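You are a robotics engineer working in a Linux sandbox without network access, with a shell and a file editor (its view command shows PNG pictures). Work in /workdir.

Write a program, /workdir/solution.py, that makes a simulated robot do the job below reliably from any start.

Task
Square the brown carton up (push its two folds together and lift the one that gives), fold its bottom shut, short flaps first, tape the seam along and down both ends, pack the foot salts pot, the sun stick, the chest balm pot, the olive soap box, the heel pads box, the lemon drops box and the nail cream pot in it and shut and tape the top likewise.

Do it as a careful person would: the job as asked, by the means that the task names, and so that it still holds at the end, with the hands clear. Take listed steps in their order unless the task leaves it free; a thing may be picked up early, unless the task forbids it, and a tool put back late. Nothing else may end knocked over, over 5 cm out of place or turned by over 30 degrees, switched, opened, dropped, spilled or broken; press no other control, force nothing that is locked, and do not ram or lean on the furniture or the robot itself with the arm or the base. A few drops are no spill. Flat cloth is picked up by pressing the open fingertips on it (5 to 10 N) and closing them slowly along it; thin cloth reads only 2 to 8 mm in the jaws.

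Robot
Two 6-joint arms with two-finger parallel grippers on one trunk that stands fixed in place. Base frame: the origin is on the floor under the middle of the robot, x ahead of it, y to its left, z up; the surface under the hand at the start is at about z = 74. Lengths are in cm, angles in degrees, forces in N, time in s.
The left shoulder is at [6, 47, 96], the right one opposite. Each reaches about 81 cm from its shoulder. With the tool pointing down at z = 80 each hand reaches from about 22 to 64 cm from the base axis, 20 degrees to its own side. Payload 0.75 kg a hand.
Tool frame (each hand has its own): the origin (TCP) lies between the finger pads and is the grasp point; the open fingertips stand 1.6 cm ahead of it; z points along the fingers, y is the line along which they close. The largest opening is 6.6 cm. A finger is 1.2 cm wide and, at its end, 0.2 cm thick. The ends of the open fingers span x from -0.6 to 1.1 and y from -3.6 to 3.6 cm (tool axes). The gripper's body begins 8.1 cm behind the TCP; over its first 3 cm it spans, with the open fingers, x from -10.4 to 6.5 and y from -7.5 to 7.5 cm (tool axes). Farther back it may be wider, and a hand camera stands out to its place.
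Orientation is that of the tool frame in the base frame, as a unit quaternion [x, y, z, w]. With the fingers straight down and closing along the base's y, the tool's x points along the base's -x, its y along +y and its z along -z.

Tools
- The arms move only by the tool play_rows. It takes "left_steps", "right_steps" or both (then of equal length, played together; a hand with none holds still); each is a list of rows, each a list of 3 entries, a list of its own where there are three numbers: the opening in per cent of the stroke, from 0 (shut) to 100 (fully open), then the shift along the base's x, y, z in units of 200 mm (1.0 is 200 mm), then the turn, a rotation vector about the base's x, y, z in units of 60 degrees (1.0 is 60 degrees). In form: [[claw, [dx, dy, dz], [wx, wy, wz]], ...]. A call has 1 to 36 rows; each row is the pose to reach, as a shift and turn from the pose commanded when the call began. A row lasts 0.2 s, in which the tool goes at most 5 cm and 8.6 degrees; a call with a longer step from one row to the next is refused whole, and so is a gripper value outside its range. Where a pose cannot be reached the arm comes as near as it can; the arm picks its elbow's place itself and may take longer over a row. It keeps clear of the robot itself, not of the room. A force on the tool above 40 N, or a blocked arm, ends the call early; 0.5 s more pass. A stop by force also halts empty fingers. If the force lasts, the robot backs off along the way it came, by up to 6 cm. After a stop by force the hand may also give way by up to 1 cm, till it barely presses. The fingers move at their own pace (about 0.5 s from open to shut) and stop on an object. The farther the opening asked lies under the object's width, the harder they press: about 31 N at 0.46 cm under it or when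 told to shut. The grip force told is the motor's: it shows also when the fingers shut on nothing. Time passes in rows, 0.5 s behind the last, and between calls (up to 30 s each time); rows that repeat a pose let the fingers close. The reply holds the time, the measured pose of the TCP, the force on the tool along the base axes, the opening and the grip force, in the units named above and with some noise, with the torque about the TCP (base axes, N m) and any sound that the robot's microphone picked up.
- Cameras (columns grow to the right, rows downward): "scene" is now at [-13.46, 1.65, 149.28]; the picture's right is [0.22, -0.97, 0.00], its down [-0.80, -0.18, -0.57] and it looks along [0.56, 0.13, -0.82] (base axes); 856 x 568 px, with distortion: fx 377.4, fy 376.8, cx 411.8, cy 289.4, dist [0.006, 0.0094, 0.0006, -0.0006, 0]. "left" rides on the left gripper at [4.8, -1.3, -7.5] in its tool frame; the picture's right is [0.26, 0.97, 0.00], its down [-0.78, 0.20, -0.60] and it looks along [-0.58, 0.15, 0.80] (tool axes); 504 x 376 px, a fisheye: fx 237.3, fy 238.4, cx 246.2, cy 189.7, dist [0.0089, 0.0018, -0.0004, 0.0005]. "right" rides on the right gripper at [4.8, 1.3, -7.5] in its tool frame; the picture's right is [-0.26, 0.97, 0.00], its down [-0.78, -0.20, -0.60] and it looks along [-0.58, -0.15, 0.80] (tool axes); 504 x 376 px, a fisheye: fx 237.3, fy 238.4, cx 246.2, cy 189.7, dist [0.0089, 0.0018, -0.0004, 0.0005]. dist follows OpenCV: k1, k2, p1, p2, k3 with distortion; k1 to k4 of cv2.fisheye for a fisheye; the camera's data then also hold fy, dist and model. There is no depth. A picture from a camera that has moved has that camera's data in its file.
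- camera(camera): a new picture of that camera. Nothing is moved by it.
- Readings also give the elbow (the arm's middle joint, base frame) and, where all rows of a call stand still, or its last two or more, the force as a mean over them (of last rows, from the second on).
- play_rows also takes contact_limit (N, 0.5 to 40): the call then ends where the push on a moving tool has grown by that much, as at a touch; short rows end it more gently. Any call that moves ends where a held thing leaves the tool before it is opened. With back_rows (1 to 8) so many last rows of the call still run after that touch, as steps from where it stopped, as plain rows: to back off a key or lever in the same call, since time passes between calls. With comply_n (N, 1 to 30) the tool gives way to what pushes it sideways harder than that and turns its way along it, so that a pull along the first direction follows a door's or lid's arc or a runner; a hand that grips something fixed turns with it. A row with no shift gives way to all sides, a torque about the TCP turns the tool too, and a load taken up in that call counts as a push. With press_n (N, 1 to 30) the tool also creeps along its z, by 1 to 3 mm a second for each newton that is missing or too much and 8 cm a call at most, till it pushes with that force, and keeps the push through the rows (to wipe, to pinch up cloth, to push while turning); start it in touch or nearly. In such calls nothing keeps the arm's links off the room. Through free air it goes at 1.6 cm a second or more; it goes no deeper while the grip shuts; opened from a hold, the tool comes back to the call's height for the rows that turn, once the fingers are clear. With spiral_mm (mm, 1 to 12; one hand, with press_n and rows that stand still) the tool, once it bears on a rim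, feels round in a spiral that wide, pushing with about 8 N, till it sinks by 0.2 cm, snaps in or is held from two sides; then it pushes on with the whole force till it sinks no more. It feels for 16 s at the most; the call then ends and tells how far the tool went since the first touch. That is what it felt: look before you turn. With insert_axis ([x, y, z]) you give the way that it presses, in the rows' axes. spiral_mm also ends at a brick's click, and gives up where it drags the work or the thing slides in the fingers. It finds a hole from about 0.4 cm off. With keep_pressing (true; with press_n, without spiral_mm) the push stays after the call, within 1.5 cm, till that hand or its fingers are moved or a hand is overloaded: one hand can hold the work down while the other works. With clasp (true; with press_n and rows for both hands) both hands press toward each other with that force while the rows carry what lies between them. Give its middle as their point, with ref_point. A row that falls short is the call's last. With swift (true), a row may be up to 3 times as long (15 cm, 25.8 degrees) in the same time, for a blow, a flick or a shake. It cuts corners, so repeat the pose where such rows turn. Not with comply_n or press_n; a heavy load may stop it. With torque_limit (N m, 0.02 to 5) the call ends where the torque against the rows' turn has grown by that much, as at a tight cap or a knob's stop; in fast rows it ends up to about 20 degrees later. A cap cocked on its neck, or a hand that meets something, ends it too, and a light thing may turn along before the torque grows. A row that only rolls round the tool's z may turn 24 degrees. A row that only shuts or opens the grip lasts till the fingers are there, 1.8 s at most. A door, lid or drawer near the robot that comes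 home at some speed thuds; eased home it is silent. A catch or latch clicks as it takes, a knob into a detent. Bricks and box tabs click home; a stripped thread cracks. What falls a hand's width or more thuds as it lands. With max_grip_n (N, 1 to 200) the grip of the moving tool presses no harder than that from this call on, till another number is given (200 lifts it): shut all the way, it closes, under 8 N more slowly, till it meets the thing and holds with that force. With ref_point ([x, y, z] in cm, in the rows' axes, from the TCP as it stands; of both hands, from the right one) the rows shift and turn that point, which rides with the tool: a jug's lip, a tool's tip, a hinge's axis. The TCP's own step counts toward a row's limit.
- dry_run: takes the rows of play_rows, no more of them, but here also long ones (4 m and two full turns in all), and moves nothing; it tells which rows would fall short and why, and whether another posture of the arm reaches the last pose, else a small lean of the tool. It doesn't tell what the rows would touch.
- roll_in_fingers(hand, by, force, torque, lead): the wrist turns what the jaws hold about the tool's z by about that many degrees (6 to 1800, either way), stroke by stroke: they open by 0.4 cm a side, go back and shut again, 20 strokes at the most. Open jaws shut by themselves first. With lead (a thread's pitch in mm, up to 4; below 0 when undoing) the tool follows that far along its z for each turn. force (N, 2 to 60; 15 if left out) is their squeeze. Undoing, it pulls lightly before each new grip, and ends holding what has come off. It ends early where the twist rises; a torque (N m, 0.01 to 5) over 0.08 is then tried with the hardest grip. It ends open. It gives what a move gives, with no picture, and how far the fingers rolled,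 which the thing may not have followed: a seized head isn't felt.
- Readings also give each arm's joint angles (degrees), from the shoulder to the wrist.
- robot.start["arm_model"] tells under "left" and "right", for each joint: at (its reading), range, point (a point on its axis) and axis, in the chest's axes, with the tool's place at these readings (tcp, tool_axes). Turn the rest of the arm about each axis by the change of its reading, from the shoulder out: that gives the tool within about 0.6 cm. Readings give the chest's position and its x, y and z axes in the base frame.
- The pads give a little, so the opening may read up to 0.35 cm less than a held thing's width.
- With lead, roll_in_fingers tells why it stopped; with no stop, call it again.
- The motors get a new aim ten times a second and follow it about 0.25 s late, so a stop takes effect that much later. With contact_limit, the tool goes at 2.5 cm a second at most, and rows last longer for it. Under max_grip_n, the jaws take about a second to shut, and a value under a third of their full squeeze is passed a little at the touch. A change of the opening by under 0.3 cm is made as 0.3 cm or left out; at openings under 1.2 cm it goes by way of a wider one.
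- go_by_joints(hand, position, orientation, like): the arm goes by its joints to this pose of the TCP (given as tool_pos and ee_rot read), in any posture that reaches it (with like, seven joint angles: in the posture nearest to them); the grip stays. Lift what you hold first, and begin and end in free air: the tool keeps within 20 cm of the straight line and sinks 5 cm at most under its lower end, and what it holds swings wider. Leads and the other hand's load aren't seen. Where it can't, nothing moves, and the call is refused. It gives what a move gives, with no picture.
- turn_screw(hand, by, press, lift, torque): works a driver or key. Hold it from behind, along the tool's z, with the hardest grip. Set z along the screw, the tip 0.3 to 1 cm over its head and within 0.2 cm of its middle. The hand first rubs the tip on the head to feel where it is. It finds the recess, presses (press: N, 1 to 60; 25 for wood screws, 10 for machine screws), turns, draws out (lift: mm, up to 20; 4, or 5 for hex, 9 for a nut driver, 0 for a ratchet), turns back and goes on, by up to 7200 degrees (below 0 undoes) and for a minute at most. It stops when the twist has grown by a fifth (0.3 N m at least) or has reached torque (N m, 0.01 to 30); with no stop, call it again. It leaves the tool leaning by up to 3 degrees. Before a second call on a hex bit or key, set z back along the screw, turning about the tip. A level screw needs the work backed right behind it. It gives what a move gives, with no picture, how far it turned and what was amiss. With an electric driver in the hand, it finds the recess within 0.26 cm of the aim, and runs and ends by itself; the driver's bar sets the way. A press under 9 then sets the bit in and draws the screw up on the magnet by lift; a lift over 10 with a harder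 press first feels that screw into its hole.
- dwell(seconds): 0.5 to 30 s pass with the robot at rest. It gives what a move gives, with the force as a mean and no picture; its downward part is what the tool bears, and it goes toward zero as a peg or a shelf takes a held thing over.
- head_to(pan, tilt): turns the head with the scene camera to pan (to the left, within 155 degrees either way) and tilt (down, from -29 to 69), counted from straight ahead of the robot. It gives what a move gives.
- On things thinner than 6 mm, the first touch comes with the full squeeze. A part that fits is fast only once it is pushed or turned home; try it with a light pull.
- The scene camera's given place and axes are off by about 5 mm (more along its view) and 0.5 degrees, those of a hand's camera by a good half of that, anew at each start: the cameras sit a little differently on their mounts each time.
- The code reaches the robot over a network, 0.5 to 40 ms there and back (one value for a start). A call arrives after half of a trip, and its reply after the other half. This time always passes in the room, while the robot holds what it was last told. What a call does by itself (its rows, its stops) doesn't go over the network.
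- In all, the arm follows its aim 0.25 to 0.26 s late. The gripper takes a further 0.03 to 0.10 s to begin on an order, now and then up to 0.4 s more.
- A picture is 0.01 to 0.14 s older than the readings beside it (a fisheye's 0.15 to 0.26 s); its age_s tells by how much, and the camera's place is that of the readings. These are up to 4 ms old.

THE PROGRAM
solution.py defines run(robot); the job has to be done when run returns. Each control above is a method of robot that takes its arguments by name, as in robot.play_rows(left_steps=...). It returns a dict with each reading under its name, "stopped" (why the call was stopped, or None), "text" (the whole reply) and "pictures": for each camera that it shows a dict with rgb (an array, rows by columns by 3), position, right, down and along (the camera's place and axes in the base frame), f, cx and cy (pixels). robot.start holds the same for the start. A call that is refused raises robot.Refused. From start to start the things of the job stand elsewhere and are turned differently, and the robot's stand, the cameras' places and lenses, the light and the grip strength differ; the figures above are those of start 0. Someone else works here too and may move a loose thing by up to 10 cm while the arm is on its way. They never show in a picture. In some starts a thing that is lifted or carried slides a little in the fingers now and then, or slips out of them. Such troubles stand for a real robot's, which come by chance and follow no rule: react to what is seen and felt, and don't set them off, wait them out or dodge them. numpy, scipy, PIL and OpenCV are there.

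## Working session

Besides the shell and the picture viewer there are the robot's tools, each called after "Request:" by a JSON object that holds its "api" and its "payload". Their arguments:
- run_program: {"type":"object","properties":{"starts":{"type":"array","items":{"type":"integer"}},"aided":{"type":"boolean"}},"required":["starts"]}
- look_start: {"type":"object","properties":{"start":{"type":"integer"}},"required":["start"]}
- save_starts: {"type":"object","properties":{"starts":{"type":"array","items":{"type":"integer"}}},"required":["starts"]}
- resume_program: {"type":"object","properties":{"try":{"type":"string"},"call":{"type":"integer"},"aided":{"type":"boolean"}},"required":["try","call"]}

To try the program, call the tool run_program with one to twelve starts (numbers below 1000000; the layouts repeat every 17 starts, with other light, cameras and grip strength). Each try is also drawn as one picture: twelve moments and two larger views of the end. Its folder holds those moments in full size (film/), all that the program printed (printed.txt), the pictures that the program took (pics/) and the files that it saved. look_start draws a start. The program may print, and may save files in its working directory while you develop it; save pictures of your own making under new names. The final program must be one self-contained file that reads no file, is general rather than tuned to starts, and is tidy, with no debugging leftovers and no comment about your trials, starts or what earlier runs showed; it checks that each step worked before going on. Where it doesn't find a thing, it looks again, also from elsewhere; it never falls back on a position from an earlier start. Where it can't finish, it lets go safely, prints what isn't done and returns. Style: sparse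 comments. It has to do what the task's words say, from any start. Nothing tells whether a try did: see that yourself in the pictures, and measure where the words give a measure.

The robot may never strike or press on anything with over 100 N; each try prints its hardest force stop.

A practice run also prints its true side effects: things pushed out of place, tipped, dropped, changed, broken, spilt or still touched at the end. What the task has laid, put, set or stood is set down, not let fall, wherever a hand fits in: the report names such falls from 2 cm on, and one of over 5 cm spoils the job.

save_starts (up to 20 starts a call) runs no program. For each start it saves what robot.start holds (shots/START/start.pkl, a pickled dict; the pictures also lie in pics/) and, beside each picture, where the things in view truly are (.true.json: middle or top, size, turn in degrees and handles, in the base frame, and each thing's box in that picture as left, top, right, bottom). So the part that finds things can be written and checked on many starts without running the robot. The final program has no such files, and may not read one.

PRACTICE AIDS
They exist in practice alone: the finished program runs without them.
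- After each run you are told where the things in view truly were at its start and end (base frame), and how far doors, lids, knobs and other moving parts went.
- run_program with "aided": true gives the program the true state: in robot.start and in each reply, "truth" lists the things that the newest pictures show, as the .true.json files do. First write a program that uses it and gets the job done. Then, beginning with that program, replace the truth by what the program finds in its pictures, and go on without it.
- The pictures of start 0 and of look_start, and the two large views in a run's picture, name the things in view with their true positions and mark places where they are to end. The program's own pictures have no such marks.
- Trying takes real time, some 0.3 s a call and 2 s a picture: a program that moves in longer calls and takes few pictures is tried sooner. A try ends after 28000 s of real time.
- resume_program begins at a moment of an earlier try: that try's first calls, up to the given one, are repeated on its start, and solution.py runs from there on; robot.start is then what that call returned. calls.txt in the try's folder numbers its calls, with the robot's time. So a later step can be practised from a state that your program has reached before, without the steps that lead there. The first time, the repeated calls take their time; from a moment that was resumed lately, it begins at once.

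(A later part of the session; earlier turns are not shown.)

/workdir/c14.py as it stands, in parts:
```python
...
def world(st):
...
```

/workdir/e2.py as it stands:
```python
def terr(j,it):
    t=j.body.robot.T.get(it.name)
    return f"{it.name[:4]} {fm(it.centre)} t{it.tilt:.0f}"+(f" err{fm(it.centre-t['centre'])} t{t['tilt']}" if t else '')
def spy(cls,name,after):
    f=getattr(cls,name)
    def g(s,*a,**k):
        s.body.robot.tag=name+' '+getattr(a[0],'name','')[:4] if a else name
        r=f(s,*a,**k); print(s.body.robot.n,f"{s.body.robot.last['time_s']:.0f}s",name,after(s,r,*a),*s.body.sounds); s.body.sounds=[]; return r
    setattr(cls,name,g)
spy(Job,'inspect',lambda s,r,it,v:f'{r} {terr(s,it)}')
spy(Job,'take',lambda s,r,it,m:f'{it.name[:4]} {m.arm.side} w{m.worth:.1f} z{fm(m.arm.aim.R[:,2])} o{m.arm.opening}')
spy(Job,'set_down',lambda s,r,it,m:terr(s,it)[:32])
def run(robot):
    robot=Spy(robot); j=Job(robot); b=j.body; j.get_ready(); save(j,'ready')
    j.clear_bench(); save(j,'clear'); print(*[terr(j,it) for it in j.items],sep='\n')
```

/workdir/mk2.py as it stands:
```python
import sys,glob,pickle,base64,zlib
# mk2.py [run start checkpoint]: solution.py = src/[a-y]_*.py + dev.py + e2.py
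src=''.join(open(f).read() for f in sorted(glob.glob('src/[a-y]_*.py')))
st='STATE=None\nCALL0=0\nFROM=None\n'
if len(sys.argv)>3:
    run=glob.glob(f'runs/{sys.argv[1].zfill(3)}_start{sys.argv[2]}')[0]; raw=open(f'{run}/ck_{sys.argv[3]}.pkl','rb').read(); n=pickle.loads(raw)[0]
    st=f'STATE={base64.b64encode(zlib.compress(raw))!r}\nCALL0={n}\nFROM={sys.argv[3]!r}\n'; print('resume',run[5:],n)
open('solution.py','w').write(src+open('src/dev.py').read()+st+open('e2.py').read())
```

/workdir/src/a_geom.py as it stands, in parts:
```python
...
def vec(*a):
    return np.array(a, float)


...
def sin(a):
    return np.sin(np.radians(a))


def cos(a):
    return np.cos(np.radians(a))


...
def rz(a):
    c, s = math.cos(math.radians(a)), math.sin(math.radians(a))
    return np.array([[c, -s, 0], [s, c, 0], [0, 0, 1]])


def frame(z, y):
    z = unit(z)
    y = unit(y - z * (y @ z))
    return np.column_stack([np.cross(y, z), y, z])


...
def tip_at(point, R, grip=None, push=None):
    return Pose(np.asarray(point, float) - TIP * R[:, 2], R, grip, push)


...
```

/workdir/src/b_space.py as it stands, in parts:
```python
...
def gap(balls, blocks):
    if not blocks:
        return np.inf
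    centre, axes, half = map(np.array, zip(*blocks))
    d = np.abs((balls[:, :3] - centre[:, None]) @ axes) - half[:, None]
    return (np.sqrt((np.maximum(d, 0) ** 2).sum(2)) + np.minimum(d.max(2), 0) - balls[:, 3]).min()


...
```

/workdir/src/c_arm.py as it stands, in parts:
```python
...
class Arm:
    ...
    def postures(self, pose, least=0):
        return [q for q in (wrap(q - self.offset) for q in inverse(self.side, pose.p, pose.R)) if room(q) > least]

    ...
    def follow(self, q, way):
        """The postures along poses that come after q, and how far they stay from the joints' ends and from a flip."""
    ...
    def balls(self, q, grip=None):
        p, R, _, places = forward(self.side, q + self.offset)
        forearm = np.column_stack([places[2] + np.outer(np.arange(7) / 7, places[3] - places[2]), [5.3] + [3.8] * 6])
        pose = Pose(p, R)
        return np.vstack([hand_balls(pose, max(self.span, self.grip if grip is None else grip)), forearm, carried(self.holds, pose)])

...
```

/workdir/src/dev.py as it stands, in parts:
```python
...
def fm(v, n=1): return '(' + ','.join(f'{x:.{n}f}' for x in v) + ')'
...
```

```bash
cd /workdir && python mk2.py; for r in 014_start3 015_start3 016_start3 017_start3; do echo "== $r"; sed -n '/^def run/,$p' runs/$r/solution.py; cut -c1-170 runs/$r/printed.txt | tail -22; done
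```

```text
== 014_start3
def run(robot):
    b=Bot(robot); b.pic('scene')
    GL,GR=.25/.066,1.15/.066; b.grip={'left':GL,'right':GR}
    RR=Rx(36)@DOWN; RL=Rx(-36)@DOWN
    cx=41.2; yr=-24.5; yl=yr+37
    b.cmd['left']=(tcp([cx-.3,yl-1.6,74.7],RL),RL); t=math.radians(15)
    b.cmd['right']=(tcp([cx-.5,yr+15-15*math.cos(t)+1.3,75.2+15*math.sin(t)],RR),RR)
    L=[];R=[]
    for a in (25,40,55,70,80,90,97):
        t=math.radians(a); e=max(0.3,1.8-a/40); sh=14*(a-15)/82
        L.append((tcp([cx-.2*e,yl-e-sh,74.7],RL),RL,GL)); R.append((tcp([cx-.3*e,yr+15-15*math.cos(t)+e-.3-sh,75.2+15*math.sin(t)],RR),RR,GR))
    for l,r in zip(L,R): b.go(left=[l],right=[r],v=1.); say(b)
    b.pic('scene')
    yb=yr+15-14
    def arc(a,r=15): t=math.radians(a); return tcp([cx,yb-r*math.cos(t),75.2+r*math.sin(t)],RR)
    b.go(right=[(arc(97,13.7),RR,GR)]); say(b,'press')
    b.go(left=[(b.cmd['left'][0]+A(0,10,5),RL,GL),(b.cmd['left'][0]+A(0,22,22),RL,GL)]); say(b,'left away'); b.pic('scene')
    for a in (110,125,140,150):
        b.go(right=[(arc(a,13.7),RR,GR)],v=1); say(b,a)
    b.pic('scene')
    b.go(right=[(arc(a,14.5),RR,GR) for a in (140,125,110,100,90,80,70)],v=1.5); say(b,'back')
    b.go(right=[(arc(70,25),RR,GR)]); b.pic('scene'); say(b)
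[] t15.7 l:d(1.3,2.3,0.2) F(-7,14,9) o0.1 r:d(0.2,-1.3,-0.7) F(0,-6,-7) o1.0 | a=14 
[] t17.0 l:d(2.0,2.9,0.2) F(-6,16,10) o0.1 r:d(0.3,-1.3,-0.8) F(-1,-7,-5) o1.0 | a=14 
[] t18.1 l:d(2.6,3.2,0.2) F(-5,14,9) o0.1 r:d(0.3,-1.4,-0.8) F(-1,-6,-4) o1.1 | a=31 
[] t19.2 l:d(2.3,2.6,0.3) F(-5,17,12) o0.1 r:d(0.1,-0.7,-0.7) F(0,-2,-6) o1.1 | a=61 
[] t20.2 l:d(2.1,2.3,0.2) F(-5,11,5) o0.1 r:d(0.2,-0.6,-0.5) F(-0,-3,-2) o1.1 | a=74 
[] t21.1 l:d(2.1,2.3,0.3) F(-5,13,8) o0.1 r:d(0.1,-0.5,-0.2) F(-0,-2,0) o1.1 | a=85 
[] t22.0 l:d(2.3,2.5,0.3) F(-9,20,10) o0.1 r:d(0.4,-1.2,0.0) F(-6,-9,4) o1.0 | a=89 
[press] t22.8 l:d(2.3,2.5,0.2) F(-8,18,9) o0.1 r:d(0.7,-1.0,1.3) F(-3,-10,15) o1.1 | a=90  C[42.6, -11.1, 75.2] y-92.0 t1
[left away] t25.5 l:d(0.1,-0.1,-1.1) F(1,-0,-4) o0.2 r:d(0.7,-0.4,1.3) F(1,-4,10) o1.2 | a=92  C[42.5, -11.1, 75.1] y-91.0 t0
[110] t26.8 l:d(0.1,-0.1,-1.0) F(2,-1,-5) o0.2 r:d(0.7,0.0,1.5) F(-1,-1,11) o1.2 | a=105  C[42.5, -11.1, 75.1] y-91.0 t0
[125] t28.1 l:d(0.1,-0.1,-0.9) F(1,-2,-4) o0.2 r:d(-0.1,0.2,0.9) F(-5,-2,5) o1.2 | a=126  C[41.4, -12.6, 75.1] y-90.0 t0
[140] t29.5 l:d(0.1,-0.1,-0.9) F(1,-0,-5) o0.2 r:d(0.6,-0.2,1.8) F(-9,-10,20) o1.1 | a=135  C[42.1, -12.2, 75.1] y-90.0 t0
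STOP stopped in row 3 (right hand): the force on the tool passed its limit at 40 N (the reading
[150] t31.1 l:d(0.0,0.0,0.0) F(-1,0,-1) o0.2 r:d(0.0,0.0,0.0) F(-1,-1,1) o1.1 | a=135  C[43.1, -10.7, 75.1] y-91.0 t0
[back] t34.8 l:d(0.0,0.0,0.0) F(-1,0,-0) o0.2 r:d(0.3,0.4,0.7) F(2,-1,7) o1.2 | a=75  C[42.0, -12.6, 75.1] y-90.0 t0
[] t36.1 l:d(0.0,0.0,0.0) F(-1,-0,-1) o0.2 r:d(0.0,0.3,-0.5) F(1,0,-5) o1.1 | a=74  C[42.0, -12.6, 75.1] y-90.0 t0
== 015_start3
def run(robot):
    b=Bot(robot); b.pic('scene')
    GR=1.15/.066; b.grip={'left':3,'right':GR}
    RR=Rx(36)@DOWN
    cx=41.2; yb=-23.5
    def arc(a,r=15): t=math.radians(a); return tcp([cx,yb-r*math.cos(t),75.2+r*math.sin(t)],RR)
    b.go(right=[(arc(137,13.7),RR,GR)],v=1); say(b)
    b.last=robot.dwell(seconds=30); say(b)
    for a in (125,110,100,90,80):
        b.go(right=[(arc(a,14.7),RR,GR)],v=1); say(b,a)
    for k in range(3):
        b.go(right=[(arc(a,14),RR,GR) for a in (90,100,110,125,137)],v=1.5); say(b)
        b.go(right=[(arc(a,14.7),RR,GR) for a in (125,110,100,90,80)],v=1.5); say(b)
    b.go(right=[(arc(75,17),RR,GR),(arc(70,25),RR,GR)],v=1); b.pic('scene'); say(b)
[] t29.5 l:d(0.0,0.0,0.1) F(2,-2,-4) o0.2 r:d(0.8,-0.3,1.3) F(-10,-10,21) o1.2 | a=135  C[42.0, -12.8, 75.1] y-90.0 t0
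[] t60.0 l:d(0.2,0.0,0.5) F(1,-1,-1) o0.2 r:d(1.0,-0.1,1.3) F(-4,-5,20) o1.2 | a=135  C[42.2, -12.5, 75.1] y-90.0 t0
[125] t61.4 l:d(0.2,0.0,0.5) F(2,-2,-2) o0.2 r:d(0.2,0.2,-1.2) F(8,5,-3) o1.1 | a=134  C[42.2, -13.8, 75.1] y-89.0 t0
[110] t62.7 l:d(0.2,0.0,0.6) F(2,-1,-2) o0.2 r:d(0.2,0.4,-0.7) F(6,5,-0) o1.2 | a=119  C[42.2, -13.8, 75.1] y-89.0 t0
[100] t63.8 l:d(0.2,0.0,0.6) F(1,-1,-1) o0.2 r:d(0.2,0.6,-0.4) F(6,6,4) o1.2 | a=110  C[42.2, -13.8, 75.1] y-89.0 t0
[90] t64.9 l:d(0.2,0.0,0.6) F(2,-0,-1) o0.2 r:d(0.3,0.7,-0.0) F(5,5,6) o1.2 | a=100  C[42.2, -13.8, 75.1] y-89.0 t0
[80] t66.0 l:d(0.2,0.0,0.6) F(2,-1,-1) o0.2 r:d(0.3,0.8,0.4) F(2,2,13) o1.2 | a=91  C[42.2, -13.8, 75.1] y-89.0 t0
[] t68.7 l:d(0.2,0.0,0.6) F(2,-2,-1) o0.2 r:d(0.9,-0.6,1.0) F(-10,-10,21) o1.2 | a=135  C[42.7, -12.9, 75.1] y-90.0 t0
[] t71.7 l:d(0.2,0.0,0.6) F(2,-0,-1) o0.2 r:d(0.3,0.8,0.3) F(1,2,12) o1.2 | a=91  C[42.6, -13.8, 75.1] y-89.0 t0
[] t74.4 l:d(0.2,0.0,0.6) F(1,-1,-1) o0.2 r:d(1.0,-0.7,1.1) F(-9,-11,20) o1.2 | a=135  C[43.2, -12.9, 75.1] y-89.0 t0
[] t77.3 l:d(0.2,0.1,0.6) F(2,0,-0) o0.2 r:d(0.3,0.6,0.3) F(3,2,12) o1.2 | a=91  C[43.2, -14.0, 75.1] y-89.0 t0
[] t80.0 l:d(0.2,0.1,0.7) F(1,-1,-1) o0.2 r:d(1.0,-0.8,1.1) F(-9,-11,21) o1.2 | a=135  C[43.7, -13.1, 75.1] y-89.0 t0
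[] t82.9 l:d(0.2,0.0,0.7) F(1,-0,-1) o0.2 r:d(0.3,0.9,0.3) F(2,2,12) o1.2 | a=91  C[43.7, -13.8, 75.1] y-89.0 t0
[] t85.9 l:d(0.2,0.0,0.7) F(1,-1,-2) o0.2 r:d(0.1,0.0,-1.5) F(0,0,-6) o1.1 | a=83  C[43.7, -13.8, 75.1] y-89.0 t0
== 016_start3
def run(robot):
    b=Bot(robot); b.pic('scene')
    GR=1.15/.066; b.grip={'left':3,'right':GR}
    RR=Rx(36)@DOWN
    cx=41.2; yb=-23.5
    def arc(a,r=15): t=math.radians(a); return tcp([cx,yb-r*math.cos(t),75.2+r*math.sin(t)],RR)
    for hold in (1,10,30,60):
        b.go(right=[(arc(130,13.7),RR,GR)],v=1); say(b,'at',('right',))
        for k in range(math.ceil(hold/30)): b.last=robot.dwell(seconds=min(30,hold))
        b.go(right=[(arc(a,14.3),RR,GR) for a in (125,110,100,90)]+[(arc(a,15),RR,GR) for a in (80,70,62)],v=1); say(b,hold,('right',))
        b.go(right=[(arc(a,14.3),RR,GR) for a in (70,80,90,100,110,120)],v=1)
[at] t29.1 r:d(0.2,-0.1,0.1) F(-7,-5,12) o1.2 | a=135  C[41.4, -13.8, 75.1] y-90.0 t0
[1] t35.4 r:d(0.8,-0.3,0.3) F(1,-2,9) o1.1 | a=66  C[42.0, -13.2, 75.1] y-90.0 t0
[at] t41.1 r:d(0.5,1.8,2.9) F(-4,5,26) o1.4 | a=115  C[41.8, -7.4, 75.1] y-92.0 t0
[10] t56.3 r:d(0.8,-0.3,0.4) F(2,-3,9) o1.2 | a=67  C[42.0, -13.5, 75.1] y-90.0 t0
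[at] t62.1 r:d(0.1,0.3,0.1) F(2,3,8) o1.2 | a=135  C[41.1, -13.3, 75.1] y-90.0 t0
[30] t97.3 r:d(0.7,-0.4,0.5) F(2,-2,11) o1.2 | a=68  C[41.6, -13.7, 75.1] y-90.0 t0
[at] t102.5 r:d(0.1,0.4,0.1) F(-0,2,7) o1.2 | a=135  C[41.1, -13.3, 75.1] y-89.0 t0
[60] t168.3 r:d(0.9,-0.3,0.6) F(1,-4,14) o1.2 | a=70  C[41.7, -14.0, 75.1] y-89.0 t0
== 017_start3
def run(robot):
    b=Bot(robot); b.pic('scene'); t0=time.time()
    GR=1.15/.066; b.grip={'left':3,'right':GR}
    RR=Rx(36)@DOWN
    cx=41.2; yb=-23.5
    def arc(a,r=15): t=math.radians(a); return tcp([cx,yb-r*math.cos(t),75.2+r*math.sin(t)],RR)
    for hold in (1,20):
        b.go(right=[(arc(130,13.7),RR,GR)],v=1); say(b,'at',('right',))
        b.last=robot.dwell(seconds=hold)
        b.go(right=[(arc(a,14.3),RR,GR) for a in (125,110,100,90)],v=1); say(b,'back',('right',))
        b.go(right=[(arc(88,17),RR,GR),(arc(70,19),RR,GR)],v=1); say(b,hold,('right',))
        b.last=robot.dwell(seconds=3); say(b,hold,('right',))
        b.go(right=[(arc(55,16),RR,0),(arc(60,13),RR,0)]+[(arc(a,13),RR,0) for a in (70,80,90,100,110,120)],v=1); GR=0
    print(time.time()-t0)
[at] t29.1 r:d(0.3,-0.2,0.1) F(-7,-5,12) o1.2 | a=135  C[41.3, -13.9, 75.1] y-90.0 t0
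[back] t33.6 r:d(0.3,1.1,0.1) F(4,5,8) o1.2 | a=105  C[41.3, -14.7, 75.1] y-90.0 t0
[1] t35.9 r:d(0.5,0.0,-1.0) F(9,1,-3) o1.1 | a=89  C[41.3, -14.7, 75.1] y-90.0 t0
[1] t39.4 r:d(0.4,-0.0,-0.9) F(7,1,-2) o1.1 | a=89  C[41.3, -14.7, 75.1] y-90.0 t0
[at] t46.6 r:d(-0.2,-0.5,-0.7) F(-6,-5,2) o0.0 | a=102  C[41.5, -5.8, 75.1] y-90.0 t0
[back] t70.1 r:d(0.3,-0.1,-1.2) F(9,3,-4) o0.0 | a=83  C[41.5, -5.6, 75.1] y-90.0 t0
[20] t72.4 r:d(0.3,-0.0,-1.0) F(9,2,-2) o0.0 | a=83  C[41.5, -5.6, 75.1] y-90.0 t0
[20] t75.9 r:d(0.2,-0.1,-0.9) F(8,2,-3) o0.0 | a=83  C[41.5, -5.6, 75.1] y-90.0 t0
60.24708151817322
```

```bash
cd /workdir && for r in 026_start3 027_start3 028_start3 030_start3; do echo "== $r"; sed -n '/^def run/,$p' runs/$r/solution.py; cut -c1-170 runs/$r/printed.txt | tail -12; done; grep -h RESUME= runs/031_start3/solution.py runs/030_start3/solution.py | cut -c1-100; wc -l runs/02[6-9]*/calls.txt runs/03[01]*/calls.txt
```

```text
== 026_start3
def run(robot):
    b=Bot(robot); b.pic('scene')
    W={'left':A(38,8.6,92.2),'right':A(38.1,-13.8,92.2)}; xn=30.4; c=-2
    RL=frame([0,-.5,-.866],[-1,0,0]); pl=tcp([xn,c+4,96.3],RL)
    print(RL[:,0],ik('left',pl,RL))
    def hand(h,a,r,off=0.6):
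        k=SIDE[h]; t=math.radians(a); s=math.radians(np.interp(a,[0,90,135],[35,50,65]))
        R=frame([0,-k*math.cos(s),-math.sin(s)],[-k,0,0])
        tip=W[h]+r*A(0,-k*math.sin(t),math.cos(t))+off*A(0,k*math.cos(t),math.sin(t)); tip[0]=xn+3.2
        return (tcp(tip,R),R,0)
    rad=lambda a: np.interp(a,[0,60,100,135],[5.5,5.5,4.2,3.5])
    b.go(left=jway(b,'left',(pl-7*RL[:,2],RL,60)),right=jway(b,'right',hand('right',0,9,5)),v=4)
    b.go(left=[(pl,RL,60)],v=2); b.go(left=[(pl,RL,0)],hold=3); b.pic('scene'); say(b,'held')
    a0=0
    for a1,hold in ((25,0),(50,0),(95,0),(95,15),(120,0),(145,0),(145,15)):
        b.go(right=[hand('right',a,rad(a)) for a in np.linspace(a0,a1,int((a1-a0)/7)+2)],v=1,hold=2); b.pic('scene'); say(b,f'at{a1}')
        if hold: b.last=robot.dwell(seconds=hold); say(b,'held')
        b.go(right=[hand('right',a,rad(a),1.5) for a in np.linspace(a1,0,8)],v=2,hold=2); b.pic('scene'); print('  rest',ang(b),flaps(b))
[at95] t132.5 l:d(1.3,0.9,0.5) F(4,3,5) o0.3 r:d(-0.4,-0.4,0.7) F(-9,-10,6) o0.0 | a=69 fb=5 rb=2 C[32.5, -0.9, 87.5] y-76.0 t90
  rest 74.8 bb=1 fb=4 lb=1 rb=-1
[at95] t139.0 l:d(1.1,0.8,0.5) F(3,2,3) o0.3 r:d(-0.9,0.2,0.6) F(-9,-5,2) o0.0 | a=69 fb=6 C[32.3, -1.1, 87.5] y-76.0 t90
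[held] t154.6 l:d(1.1,0.8,0.5) F(3,2,4) o0.3 r:d(-0.7,0.2,0.6) F(-6,-4,2) o0.0 | a=69 fb=6 C[32.3, -1.1, 87.5] y-76.0 t90
  rest 73.3 bb=1 fb=4 lb=0 rb=-0
[at120] t161.9 l:d(1.1,0.8,0.5) F(2,2,3) o0.3 r:d(-1.0,0.0,0.5) F(-10,-8,2) o0.0 | a=68 fb=5 C[32.3, -1.1, 87.5] y-76.0 t90
  rest 72.8 bb=1 fb=4 ft=0 lb=0 rb=-0
[at145] t169.8 l:d(1.1,0.8,0.5) F(3,2,4) o0.3 r:d(-1.1,0.5,1.0) F(-5,-2,5) o0.0 | a=68 fb=5 rb=2 C[32.3, -1.1, 87.5] y-76.0 t90
  rest 72.8 bb=1 fb=4 ft=0 lb=0 rb=-0
[at145] t178.3 l:d(1.1,0.8,0.5) F(2,1,2) o0.3 r:d(-1.0,0.4,0.9) F(-3,-1,4) o0.0 | a=68 fb=5 C[32.4, -1.1, 87.5] y-76.0 t90
[held] t193.8 l:d(1.1,0.8,0.5) F(3,2,3) o0.3 r:d(-1.0,0.3,0.7) F(-4,-1,4) o0.0 | a=68 fb=5 C[32.4, -1.1, 87.5] y-76.0 t90
  rest 73.0 bb=1 fb=4 ft=0 lb=0 rb=-0
== 027_start3
def run(robot):
    b=Bot(robot); b.pic('scene')
    W=A(38,8.6,92.2); n=A(0,-1,0)
    def tw(a,r,g,tool=None,side=0):
        t=math.radians(a); e=n*math.sin(t)+A(0,0,1)*math.cos(t); u=math.radians(a if tool is None else tool)
        R=frame(-(n*math.sin(u)+A(0,0,1)*math.cos(u)),[0,1,0])
        return (tcp(W+r*e+A(side,0,0),R),R,g)
    def rep(tag): b.pic('scene'); say(b,tag,('right',)); print('   M',b.last['right_wrist_torque'],'tool tilt',math.degrees(math.asin(b.pose('right')[1][1,2])))
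    p,R,_=tw(0,4.5,100,30); print(R[:,0],ik('right',p,R))
    b.go(right=[(b.pose('right')[0]+A(0,0,6),None,100)]); b.go(right=jway(b,'right',(p+A(0,-1,7),R,100)),v=4)
    b.go(right=[(p,R,100)],v=2); rep('at')
    b.go(right=[tw(15,4.5,0,30)],hold=4); rep('pinch')
    for a in (30,45,60):
        b.go(right=[tw(x,4.5,0) for x in (a-10,a-5,a) if x>=30],v=1,w=4,hold=2); rep(a)
    b.go(right=[tw(60,4.5,100)],hold=4); rep('open')
    b.go(right=[tw(45,5,100,55)],hold=2); b.go(right=[tw(45,11,100,45)],hold=2); rep('free')
[pinch] t117.0 r:d(0.2,-0.8,-1.2) F(12,16,2) o0.3 | a=88 lb=23 C[30.9, -3.7, 87.7] y-84.0 t90
   M [-0.42, 0.11, 0.01] tool tilt 26.95344161477832
[30] t118.3 r:d(0.2,-0.9,-1.0) F(11,16,4) o0.3 | a=87 lb=24 C[31.0, -4.9, 87.6] y-84.0 t90
   M [-0.45, 0.12, 0.03] tool tilt 27.06483836714061
[45] t120.5 r:d(0.2,-0.8,-0.7) F(8,12,2) o0.3 | a=86 lb=40 C[31.0, -5.1, 87.5] y-84.0 t90
   M [-0.39, 0.28, 0.13] tool tilt 42.44811065757557
[60] t122.6 r:d(0.9,-1.1,0.8) F(5,5,10) o0.4 | a=87 lb=50 C[31.3, -5.4, 88.0] y-85.0 t90
   M [-2.16, -0.81, 0.1] tool tilt 58.1196321899338
[open] t124.6 r:d(0.1,-0.7,0.8) F(2,6,6) o6.6 | a=87 lb=23 C[30.6, -6.4, 87.7] y-81.0 t90
   M [-0.78, -0.7, 0.07] tool tilt 58.69628909005023
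[free] t127.3 r:d(0.4,-1.0,-1.2) F(0,-0,-5) o6.6 | a=86 lb=23 C[30.6, -6.3, 87.5] y-81.0 t90
   M [0.22, -0.12, -0.16] tool tilt 42.07493529540916
== 028_start3
def run(robot):
    b=Bot(robot); b.pic('scene')
    T=truth(b); W={h:A(*T[h+' bottom flap']['pivot']) for h in SIDE}; n=unit(W['left']-W['right']); Z=A(0,0,1); m=np.cross(n,Z)
    def hand(h,a,r,off=0.6):
        k=SIDE[h]; t=math.radians(a); s=math.radians(np.interp(a,[0,90,135],[35,50,65]))
        R=frame(-k*n*math.cos(s)-Z*math.sin(s),k*m)
        tip=W[h]+r*(-k*n*math.sin(t)+Z*math.cos(t))+off*(k*n*math.cos(t)+Z*math.sin(t))
        return (tcp(tip,R),R,45)
    rad=lambda a: np.interp(a,[0,60,100,135],[5.5,5.5,4.2,3.5])
    for h in SIDE: chk(h,[hand(h,a,rad(a)) for a in range(0,136,5)])
    b.go(right=[(b.pose('right')[0]+A(0,-5,3),None,45)])
    b.go(right=jway(b,'right',hand('right',0,17,0),hand('right',0,9,6),hand('right',0,6,3)),v=4)
    b.go(left=jway(b,'left',hand('left',0,6,3)),v=4)
    lead=lambda a: a+23*max(0,1-a/70)
    for a1,hold in ((40,0),(90,0),(90,15),(120,0),(150,0),(150,15)):
        As=np.linspace(0,a1,int(a1/7)+2)
        b.go(left=[hand('left',lead(a),rad(a)) for a in As],right=[hand('right',a,rad(a)) for a in As],v=1,hold=2); b.pic('scene'); say(b,f'at{a1}')
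        if hold: b.last=robot.dwell(seconds=hold); say(b,'held')
        b.go(**{h:[hand(h,a,rad(a),1.5) for a in np.linspace(a1,0,8)] for h in SIDE},v=2,hold=2); b.pic('scene'); print('  rest',ang(b),flaps(b))
[at90] t151.4 l:d(0.6,0.5,2.1) F(-4,8,14) o3.0 r:d(0.5,-0.5,2.7) F(-1,-3,8) o3.0 | a=85 bb=-2 fb=-7 lb=68 rb=45 C[32.6, -5.2, 87.5] y-76.0 t90
  rest 85.8 bb=-2 fb=-2 lb=34 rb=21
[at90] t158.3 l:d(0.3,0.1,1.6) F(-4,5,10) o3.0 r:d(0.1,-0.2,2.8) F(-1,-1,8) o3.0 | a=86 fb=-4 lb=74 rb=50 C[32.6, -5.5, 87.5] y-76.0 t90
[held] t173.9 l:d(0.3,0.0,1.3) F(0,0,7) o3.0 r:d(0.0,-0.1,2.7) F(-1,-1,8) o3.0 | a=87 fb=-3 lb=78 rb=52 C[32.6, -5.5, 87.5] y-76.0 t90
  rest 86.5 bb=-2 fb=-2 lb=45 rb=29
[at120] t181.8 l:d(-0.4,-0.0,0.7) F(-5,6,3) o3.0 r:d(-0.3,0.4,2.8) F(-6,-1,8) o3.0 | a=88 lb=114 rb=74 C[32.5, -5.6, 87.5] y-75.0 t90
  rest 87.4 bb=-2 fb=-1 lb=58 rb=38
[at150] t190.5 l:d(-0.1,-0.6,1.7) F(5,-6,14) o3.0 r:d(-0.3,1.2,3.9) F(2,5,18) o3.0 | a=88 fb=-2 lb=118 rb=70 C[32.8, -4.8, 87.5] y-75.0 t90
  rest 87.4 bb=-1 fb=-1 lb=65 rb=38
[at150] t199.8 l:d(0.2,-0.3,1.7) F(5,-2,14) o3.0 r:d(-0.1,1.0,3.7) F(-0,2,17) o3.0 | a=88 fb=-2 lb=116 rb=63 C[32.9, -4.4, 87.5] y-75.0 t90
[held] t215.4 l:d(0.1,-0.3,1.7) F(-0,1,12) o3.0 r:d(-0.1,0.9,3.7) F(-1,2,18) o3.0 | a=88 fb=-3 lb=117 rb=63 C[32.9, -4.4, 87.5] y-75.0 t90
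  rest 87.7 bb=-1 fb=-1 lb=70 rb=38
== 030_start3
def run(robot):
    b=Bot(robot); b.pic('scene'); b.grip={'left':45,'right':45}
    c,n=tbox(b); m=np.cross(n,Z)
    c,n=tbox(b); m=np.cross(n,Z); th=math.degrees(math.atan2(n[1],n[0]))
    def grip(c,th,dz=0,g=0,back=0):
        n=A(math.cos(math.radians(th)),math.sin(math.radians(th)),0); m=np.cross(n,Z)
        R=frame(n*.64-Z*.77,-m); return (tcp(c+7.7*m-4*n+Z*(4.7+dz),R)-back*R[:,2],R,g)
    c1=A(40,-5,92.2); way=[grip(c+(c1-c)*s,th+(-15-th)*s,1.5) for s in np.linspace(0,1,20)]; chk('right',way)
    b.go(right=jway(b,'right',grip(c,th,0,60,7))+[grip(c,th,0,60)],v=3); b.go(right=[grip(c,th)],hold=3)
    b.go(right=way+[grip(c1,-15,-.7)],v=1.5,w=6); b.go(right=[grip(c1,-15,-.7,60)],hold=2); b.go(right=[grip(c1,-15,0,60,7)]); b.pic('scene'); say(b,'yawed')
    c,n=tbox(b); m=np.cross(n,Z); print(c,n)
    def hand2(h,a,r,off=0.6):
        k=SIDE[h]; t=math.radians(a); s=math.radians(np.interp(a,[0,90],[30,50]))
        R=frame(k*m*math.cos(s)-Z*math.sin(s),k*n)
        tip=c+.4*Z-k*7.7*m+r*(k*m*math.sin(t)+Z*math.cos(t))+off*(-k*m*math.cos(t)+Z*math.sin(t))
        return (tcp(tip,R),R,100)
    for h in SIDE: chk(h,[hand2(h,a,5.5) for a in range(0,100,10)])
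    b.go(right=[(b.cmd['right'][0]+A(0,-8,2),None,100)])
    b.go(**{h:jway(b,h,hand2(h,0,6,4)) for h in SIDE},v=4)
    for a0,a1 in ((0,20),(20,40),(40,65),(65,100)):
        b.go(**{h:[hand2(h,a,5.5) for a in np.linspace(a0,a1,5)] for h in SIDE},v=1,hold=2); b.pic('scene'); say(b,a1)
 right min (32,3,39,-42,30,-74) max (69,46,108,38,84,97)
[yawed] t245.3 l:d(-0.1,0.1,0.0) F(3,-2,-1) o3.0 r:d(0.0,0.1,0.3) F(1,-0,-5) o3.9 | a=88 lb=76 rb=58 C[41.9, 2.4, 87.5] y166.0 t90
[39.85 -5.05 92.2 ] [ 0.97 -0.24  0.  ]
 left min (33,29,64,39,61,-100) max (44,38,82,66,64,-74)
 right min (30,2,103,40,34,-109) max (41,15,123,83,39,-63)
[20] t260.2 l:d(0.8,1.3,-0.2) F(-8,10,-0) o6.6 r:d(0.1,-0.8,0.9) F(-8,-8,-0) o6.6 | a=90 bb=4 fb=5 lb=76 rb=58 C[42.0, 2.6, 87.5] y166.0 t90
[40] t262.2 l:d(3.1,3.6,-0.3) F(-6,19,0) o6.6 r:d(1.0,-2.2,0.6) F(-9,-20,1) o6.6 | a=90 bb=5 fb=5 lb=76 rb=58 C[42.2, 3.4, 87.5] y165.0 t90
STOP stopped in row 7 (left hand): the arm was blocked (hand on something outside); the command
[65] t264.2 l:d(0.0,0.0,0.0) F(-2,3,-0) o6.6 r:d(0.0,0.0,0.0) F(3,1,2) o6.6 | a=89 bb=3 fb=3 lb=76 rb=58 C[42.4, 4.1, 87.5] y165.0 t88
STOP stopped in row 10 (left hand): the arm was blocked (hand on something outside); the comman
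[100] t266.6 l:d(0.0,0.0,0.0) F(4,-1,2) o6.6 r:d(0.0,0.0,0.0) F(6,3,2) o6.6 | a=88 fb=4 lb=76 rb=58 C[43.2, 5.4, 87.7] y165.0 t91
   90 runs/026_start3/calls.txt
   72 runs/027_start3/calls.txt
  102 runs/028_start3/calls.txt
  107 runs/029_start3/calls.txt
  126 runs/030_start3/calls.txt
  114 runs/031_start3/calls.txt
  611 total
```

```bash
cd /workdir && cat > c15.py <<'E'
from c14 import *
def strad(k,i,up,rho,w,s=4.5,sig=32):
    z=vec(0,-k*cos(sig),-sin(sig)); e=-X*cos(rho)+vec(0,-k*sin(sig),cos(sig))*sin(rho)
    return tip_at(vec(s-7.5,k*(11.2-i),up)+e*(w/2+.1),frame(z,k*e),w)
def inw(P,c,th,flip=0): return P._replace(p=c+rz(th)@P.p,R=rz(th)@P.R@rz(180*flip))
def score(j,arm,way,blocks):
    best=(-99,)
    for q in arm.postures(way[0]):
        Q,least=arm.follow(q,way[1:])
        if least>-50:
            g=min(gap(arm.balls(x,3),blocks) for x in Q); best=max(best,(min(least,g*4),least,g,np.abs(np.array(Q)[:,4]).min()))
    return best
if __name__=='__main__':
  j=world(3); blocks=j.body.furniture+[j.body.things['sheet']]
  PH=[(-2,7,0,6.6),(2,6,0,6.6),(4.5,3.5,0,6.6),(4.5,-2,0,6.6)]+[(4.5,-2,r,6.6) for r in (30,60,95)]+[(4.5,0,95,5),(-3,3,95,5)]
  for top in (92.3,84.8):
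   for c in ((37,0),(37,-10),(41,-8),(34,-12)):
    for th in (0,15,30,45):
        print(top,c,th,*[f"{a.side[0]}{f}:{fm(score(j,a,[inw(strad(a.sign,*p),vec(*c,top),th,f) for p in PH],blocks),0)}" for a in (j.left,j.right) for f in (0,1)])
E
python c15.py
```

```text
92.3 (37, 0) 0 l0:(24,36,6,39) l1:(24,36,6,39) r0:(36,36,9,39) r1:(36,36,11,39)
92.3 (37, 0) 15 l0:(14,29,4,19) l1:(14,29,4,19) r0:(37,37,12,56) r1:(37,37,14,56)
92.3 (37, 0) 30 l0:(-99) l1:(14,24,4,4) r0:(20,20,12,72) r1:(37,37,14,72)
92.3 (37, 0) 45 l0:(16,33,4,21) l1:(25,33,6,21) r0:(6,6,12,88) r1:(22,22,14,88)
92.3 (37, -10) 0 l0:(36,36,9,31) l1:(36,36,11,31) r0:(36,36,9,49) r1:(36,36,11,49)
92.3 (37, -10) 15 l0:(22,22,6,11) l1:(22,22,9,11) r0:(25,25,12,64) r1:(37,37,14,64)
92.3 (37, -10) 30 l0:(16,19,4,5) l1:(19,19,7,5) r0:(20,20,12,78) r1:(32,32,14,78)
92.3 (37, -10) 45 l0:(16,37,4,24) l1:(25,37,6,24) r0:(18,18,12,92) r1:(18,18,14,92)
92.3 (41, -8) 0 l0:(36,36,11,36) l1:(36,36,11,36) r0:(36,36,12,50) r1:(36,36,14,50)
92.3 (41, -8) 15 l0:(29,29,8,17) l1:(29,29,10,17) r0:(26,26,12,65) r1:(37,37,14,65)
92.3 (41, -8) 30 l0:(-99) l1:(-6,-6,9,0) r0:(15,15,12,80) r1:(31,31,14,80)
92.3 (41, -8) 45 l0:(16,35,4,19) l1:(30,35,8,19) r0:(9,9,12,96) r1:(13,13,14,96)
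92.3 (34, -12) 0 l0:(29,35,7,27) l1:(35,35,10,27) r0:(29,34,7,50) r1:(34,34,10,50)
92.3 (34, -12) 15 l0:(9,9,4,7) l1:(9,9,7,7) r0:(24,24,11,64) r1:(37,37,11,64)
92.3 (34, -12) 30 l0:(16,26,4,9) l1:(24,26,6,9) r0:(24,24,12,77) r1:(33,33,13,77)
92.3 (34, -12) 45 l0:(16,38,4,28) l1:(24,38,6,28) r0:(20,20,12,90) r1:(20,20,14,90)
84.8 (37, 0) 0 l0:(17,29,4,40) l1:(24,29,6,40) r0:(17,29,4,40) r1:(24,29,6,40)
84.8 (37, 0) 15 l0:(-1,29,-0,25) l1:(14,36,4,25) r0:(19,36,5,53) r1:(28,36,7,53)
84.8 (37, 0) 30 l0:(-99) l1:(6,37,1,18) r0:(19,26,5,67) r1:(28,30,7,67)
84.8 (37, 0) 45 l0:(-14,37,-4,27) l1:(-3,37,-1,27) r0:(15,15,5,83) r1:(18,18,7,83)
84.8 (37, -10) 0 l0:(17,35,4,32) l1:(24,35,6,32) r0:(17,34,4,49) r1:(24,34,6,49)
84.8 (37, -10) 15 l0:(-1,24,-0,16) l1:(14,36,4,16) r0:(19,31,5,60) r1:(28,31,7,60)
84.8 (37, -10) 30 l0:(-12,16,-3,13) l1:(6,36,1,13) r0:(19,29,5,72) r1:(28,34,7,72)
84.8 (37, -10) 45 l0:(-14,31,-4,25) l1:(-3,31,-1,25) r0:(19,25,5,86) r1:(25,25,7,86)
84.8 (41, -8) 0 l0:(19,34,5,36) l1:(28,34,7,36) r0:(19,30,5,49) r1:(28,30,7,49)
84.8 (41, -8) 15 l0:(12,28,3,20) l1:(24,28,6,20) r0:(19,26,5,61) r1:(28,36,7,61)
84.8 (41, -8) 30 l0:(-99) l1:(17,36,4,11) r0:(19,24,5,75) r1:(28,30,7,75)
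84.8 (41, -8) 45 l0:(-12,32,-3,21) l1:(12,32,3,21) r0:(15,15,5,90) r1:(15,15,7,90)
84.8 (34, -12) 0 l0:(7,36,2,28) l1:(16,36,4,28) r0:(7,31,2,50) r1:(16,31,4,50)
84.8 (34, -12) 15 l0:(-8,14,-2,13) l1:(7,36,2,13) r0:(19,35,5,60) r1:(28,32,7,60)
84.8 (34, -12) 30 l0:(-14,33,-4,14) l1:(-4,34,-1,14) r0:(19,33,5,71) r1:(28,30,7,71)
84.8 (34, -12) 45 l0:(-14,29,-4,28) l1:(-6,29,-1,28) r0:(19,28,5,83) r1:(28,28,7,83)
```

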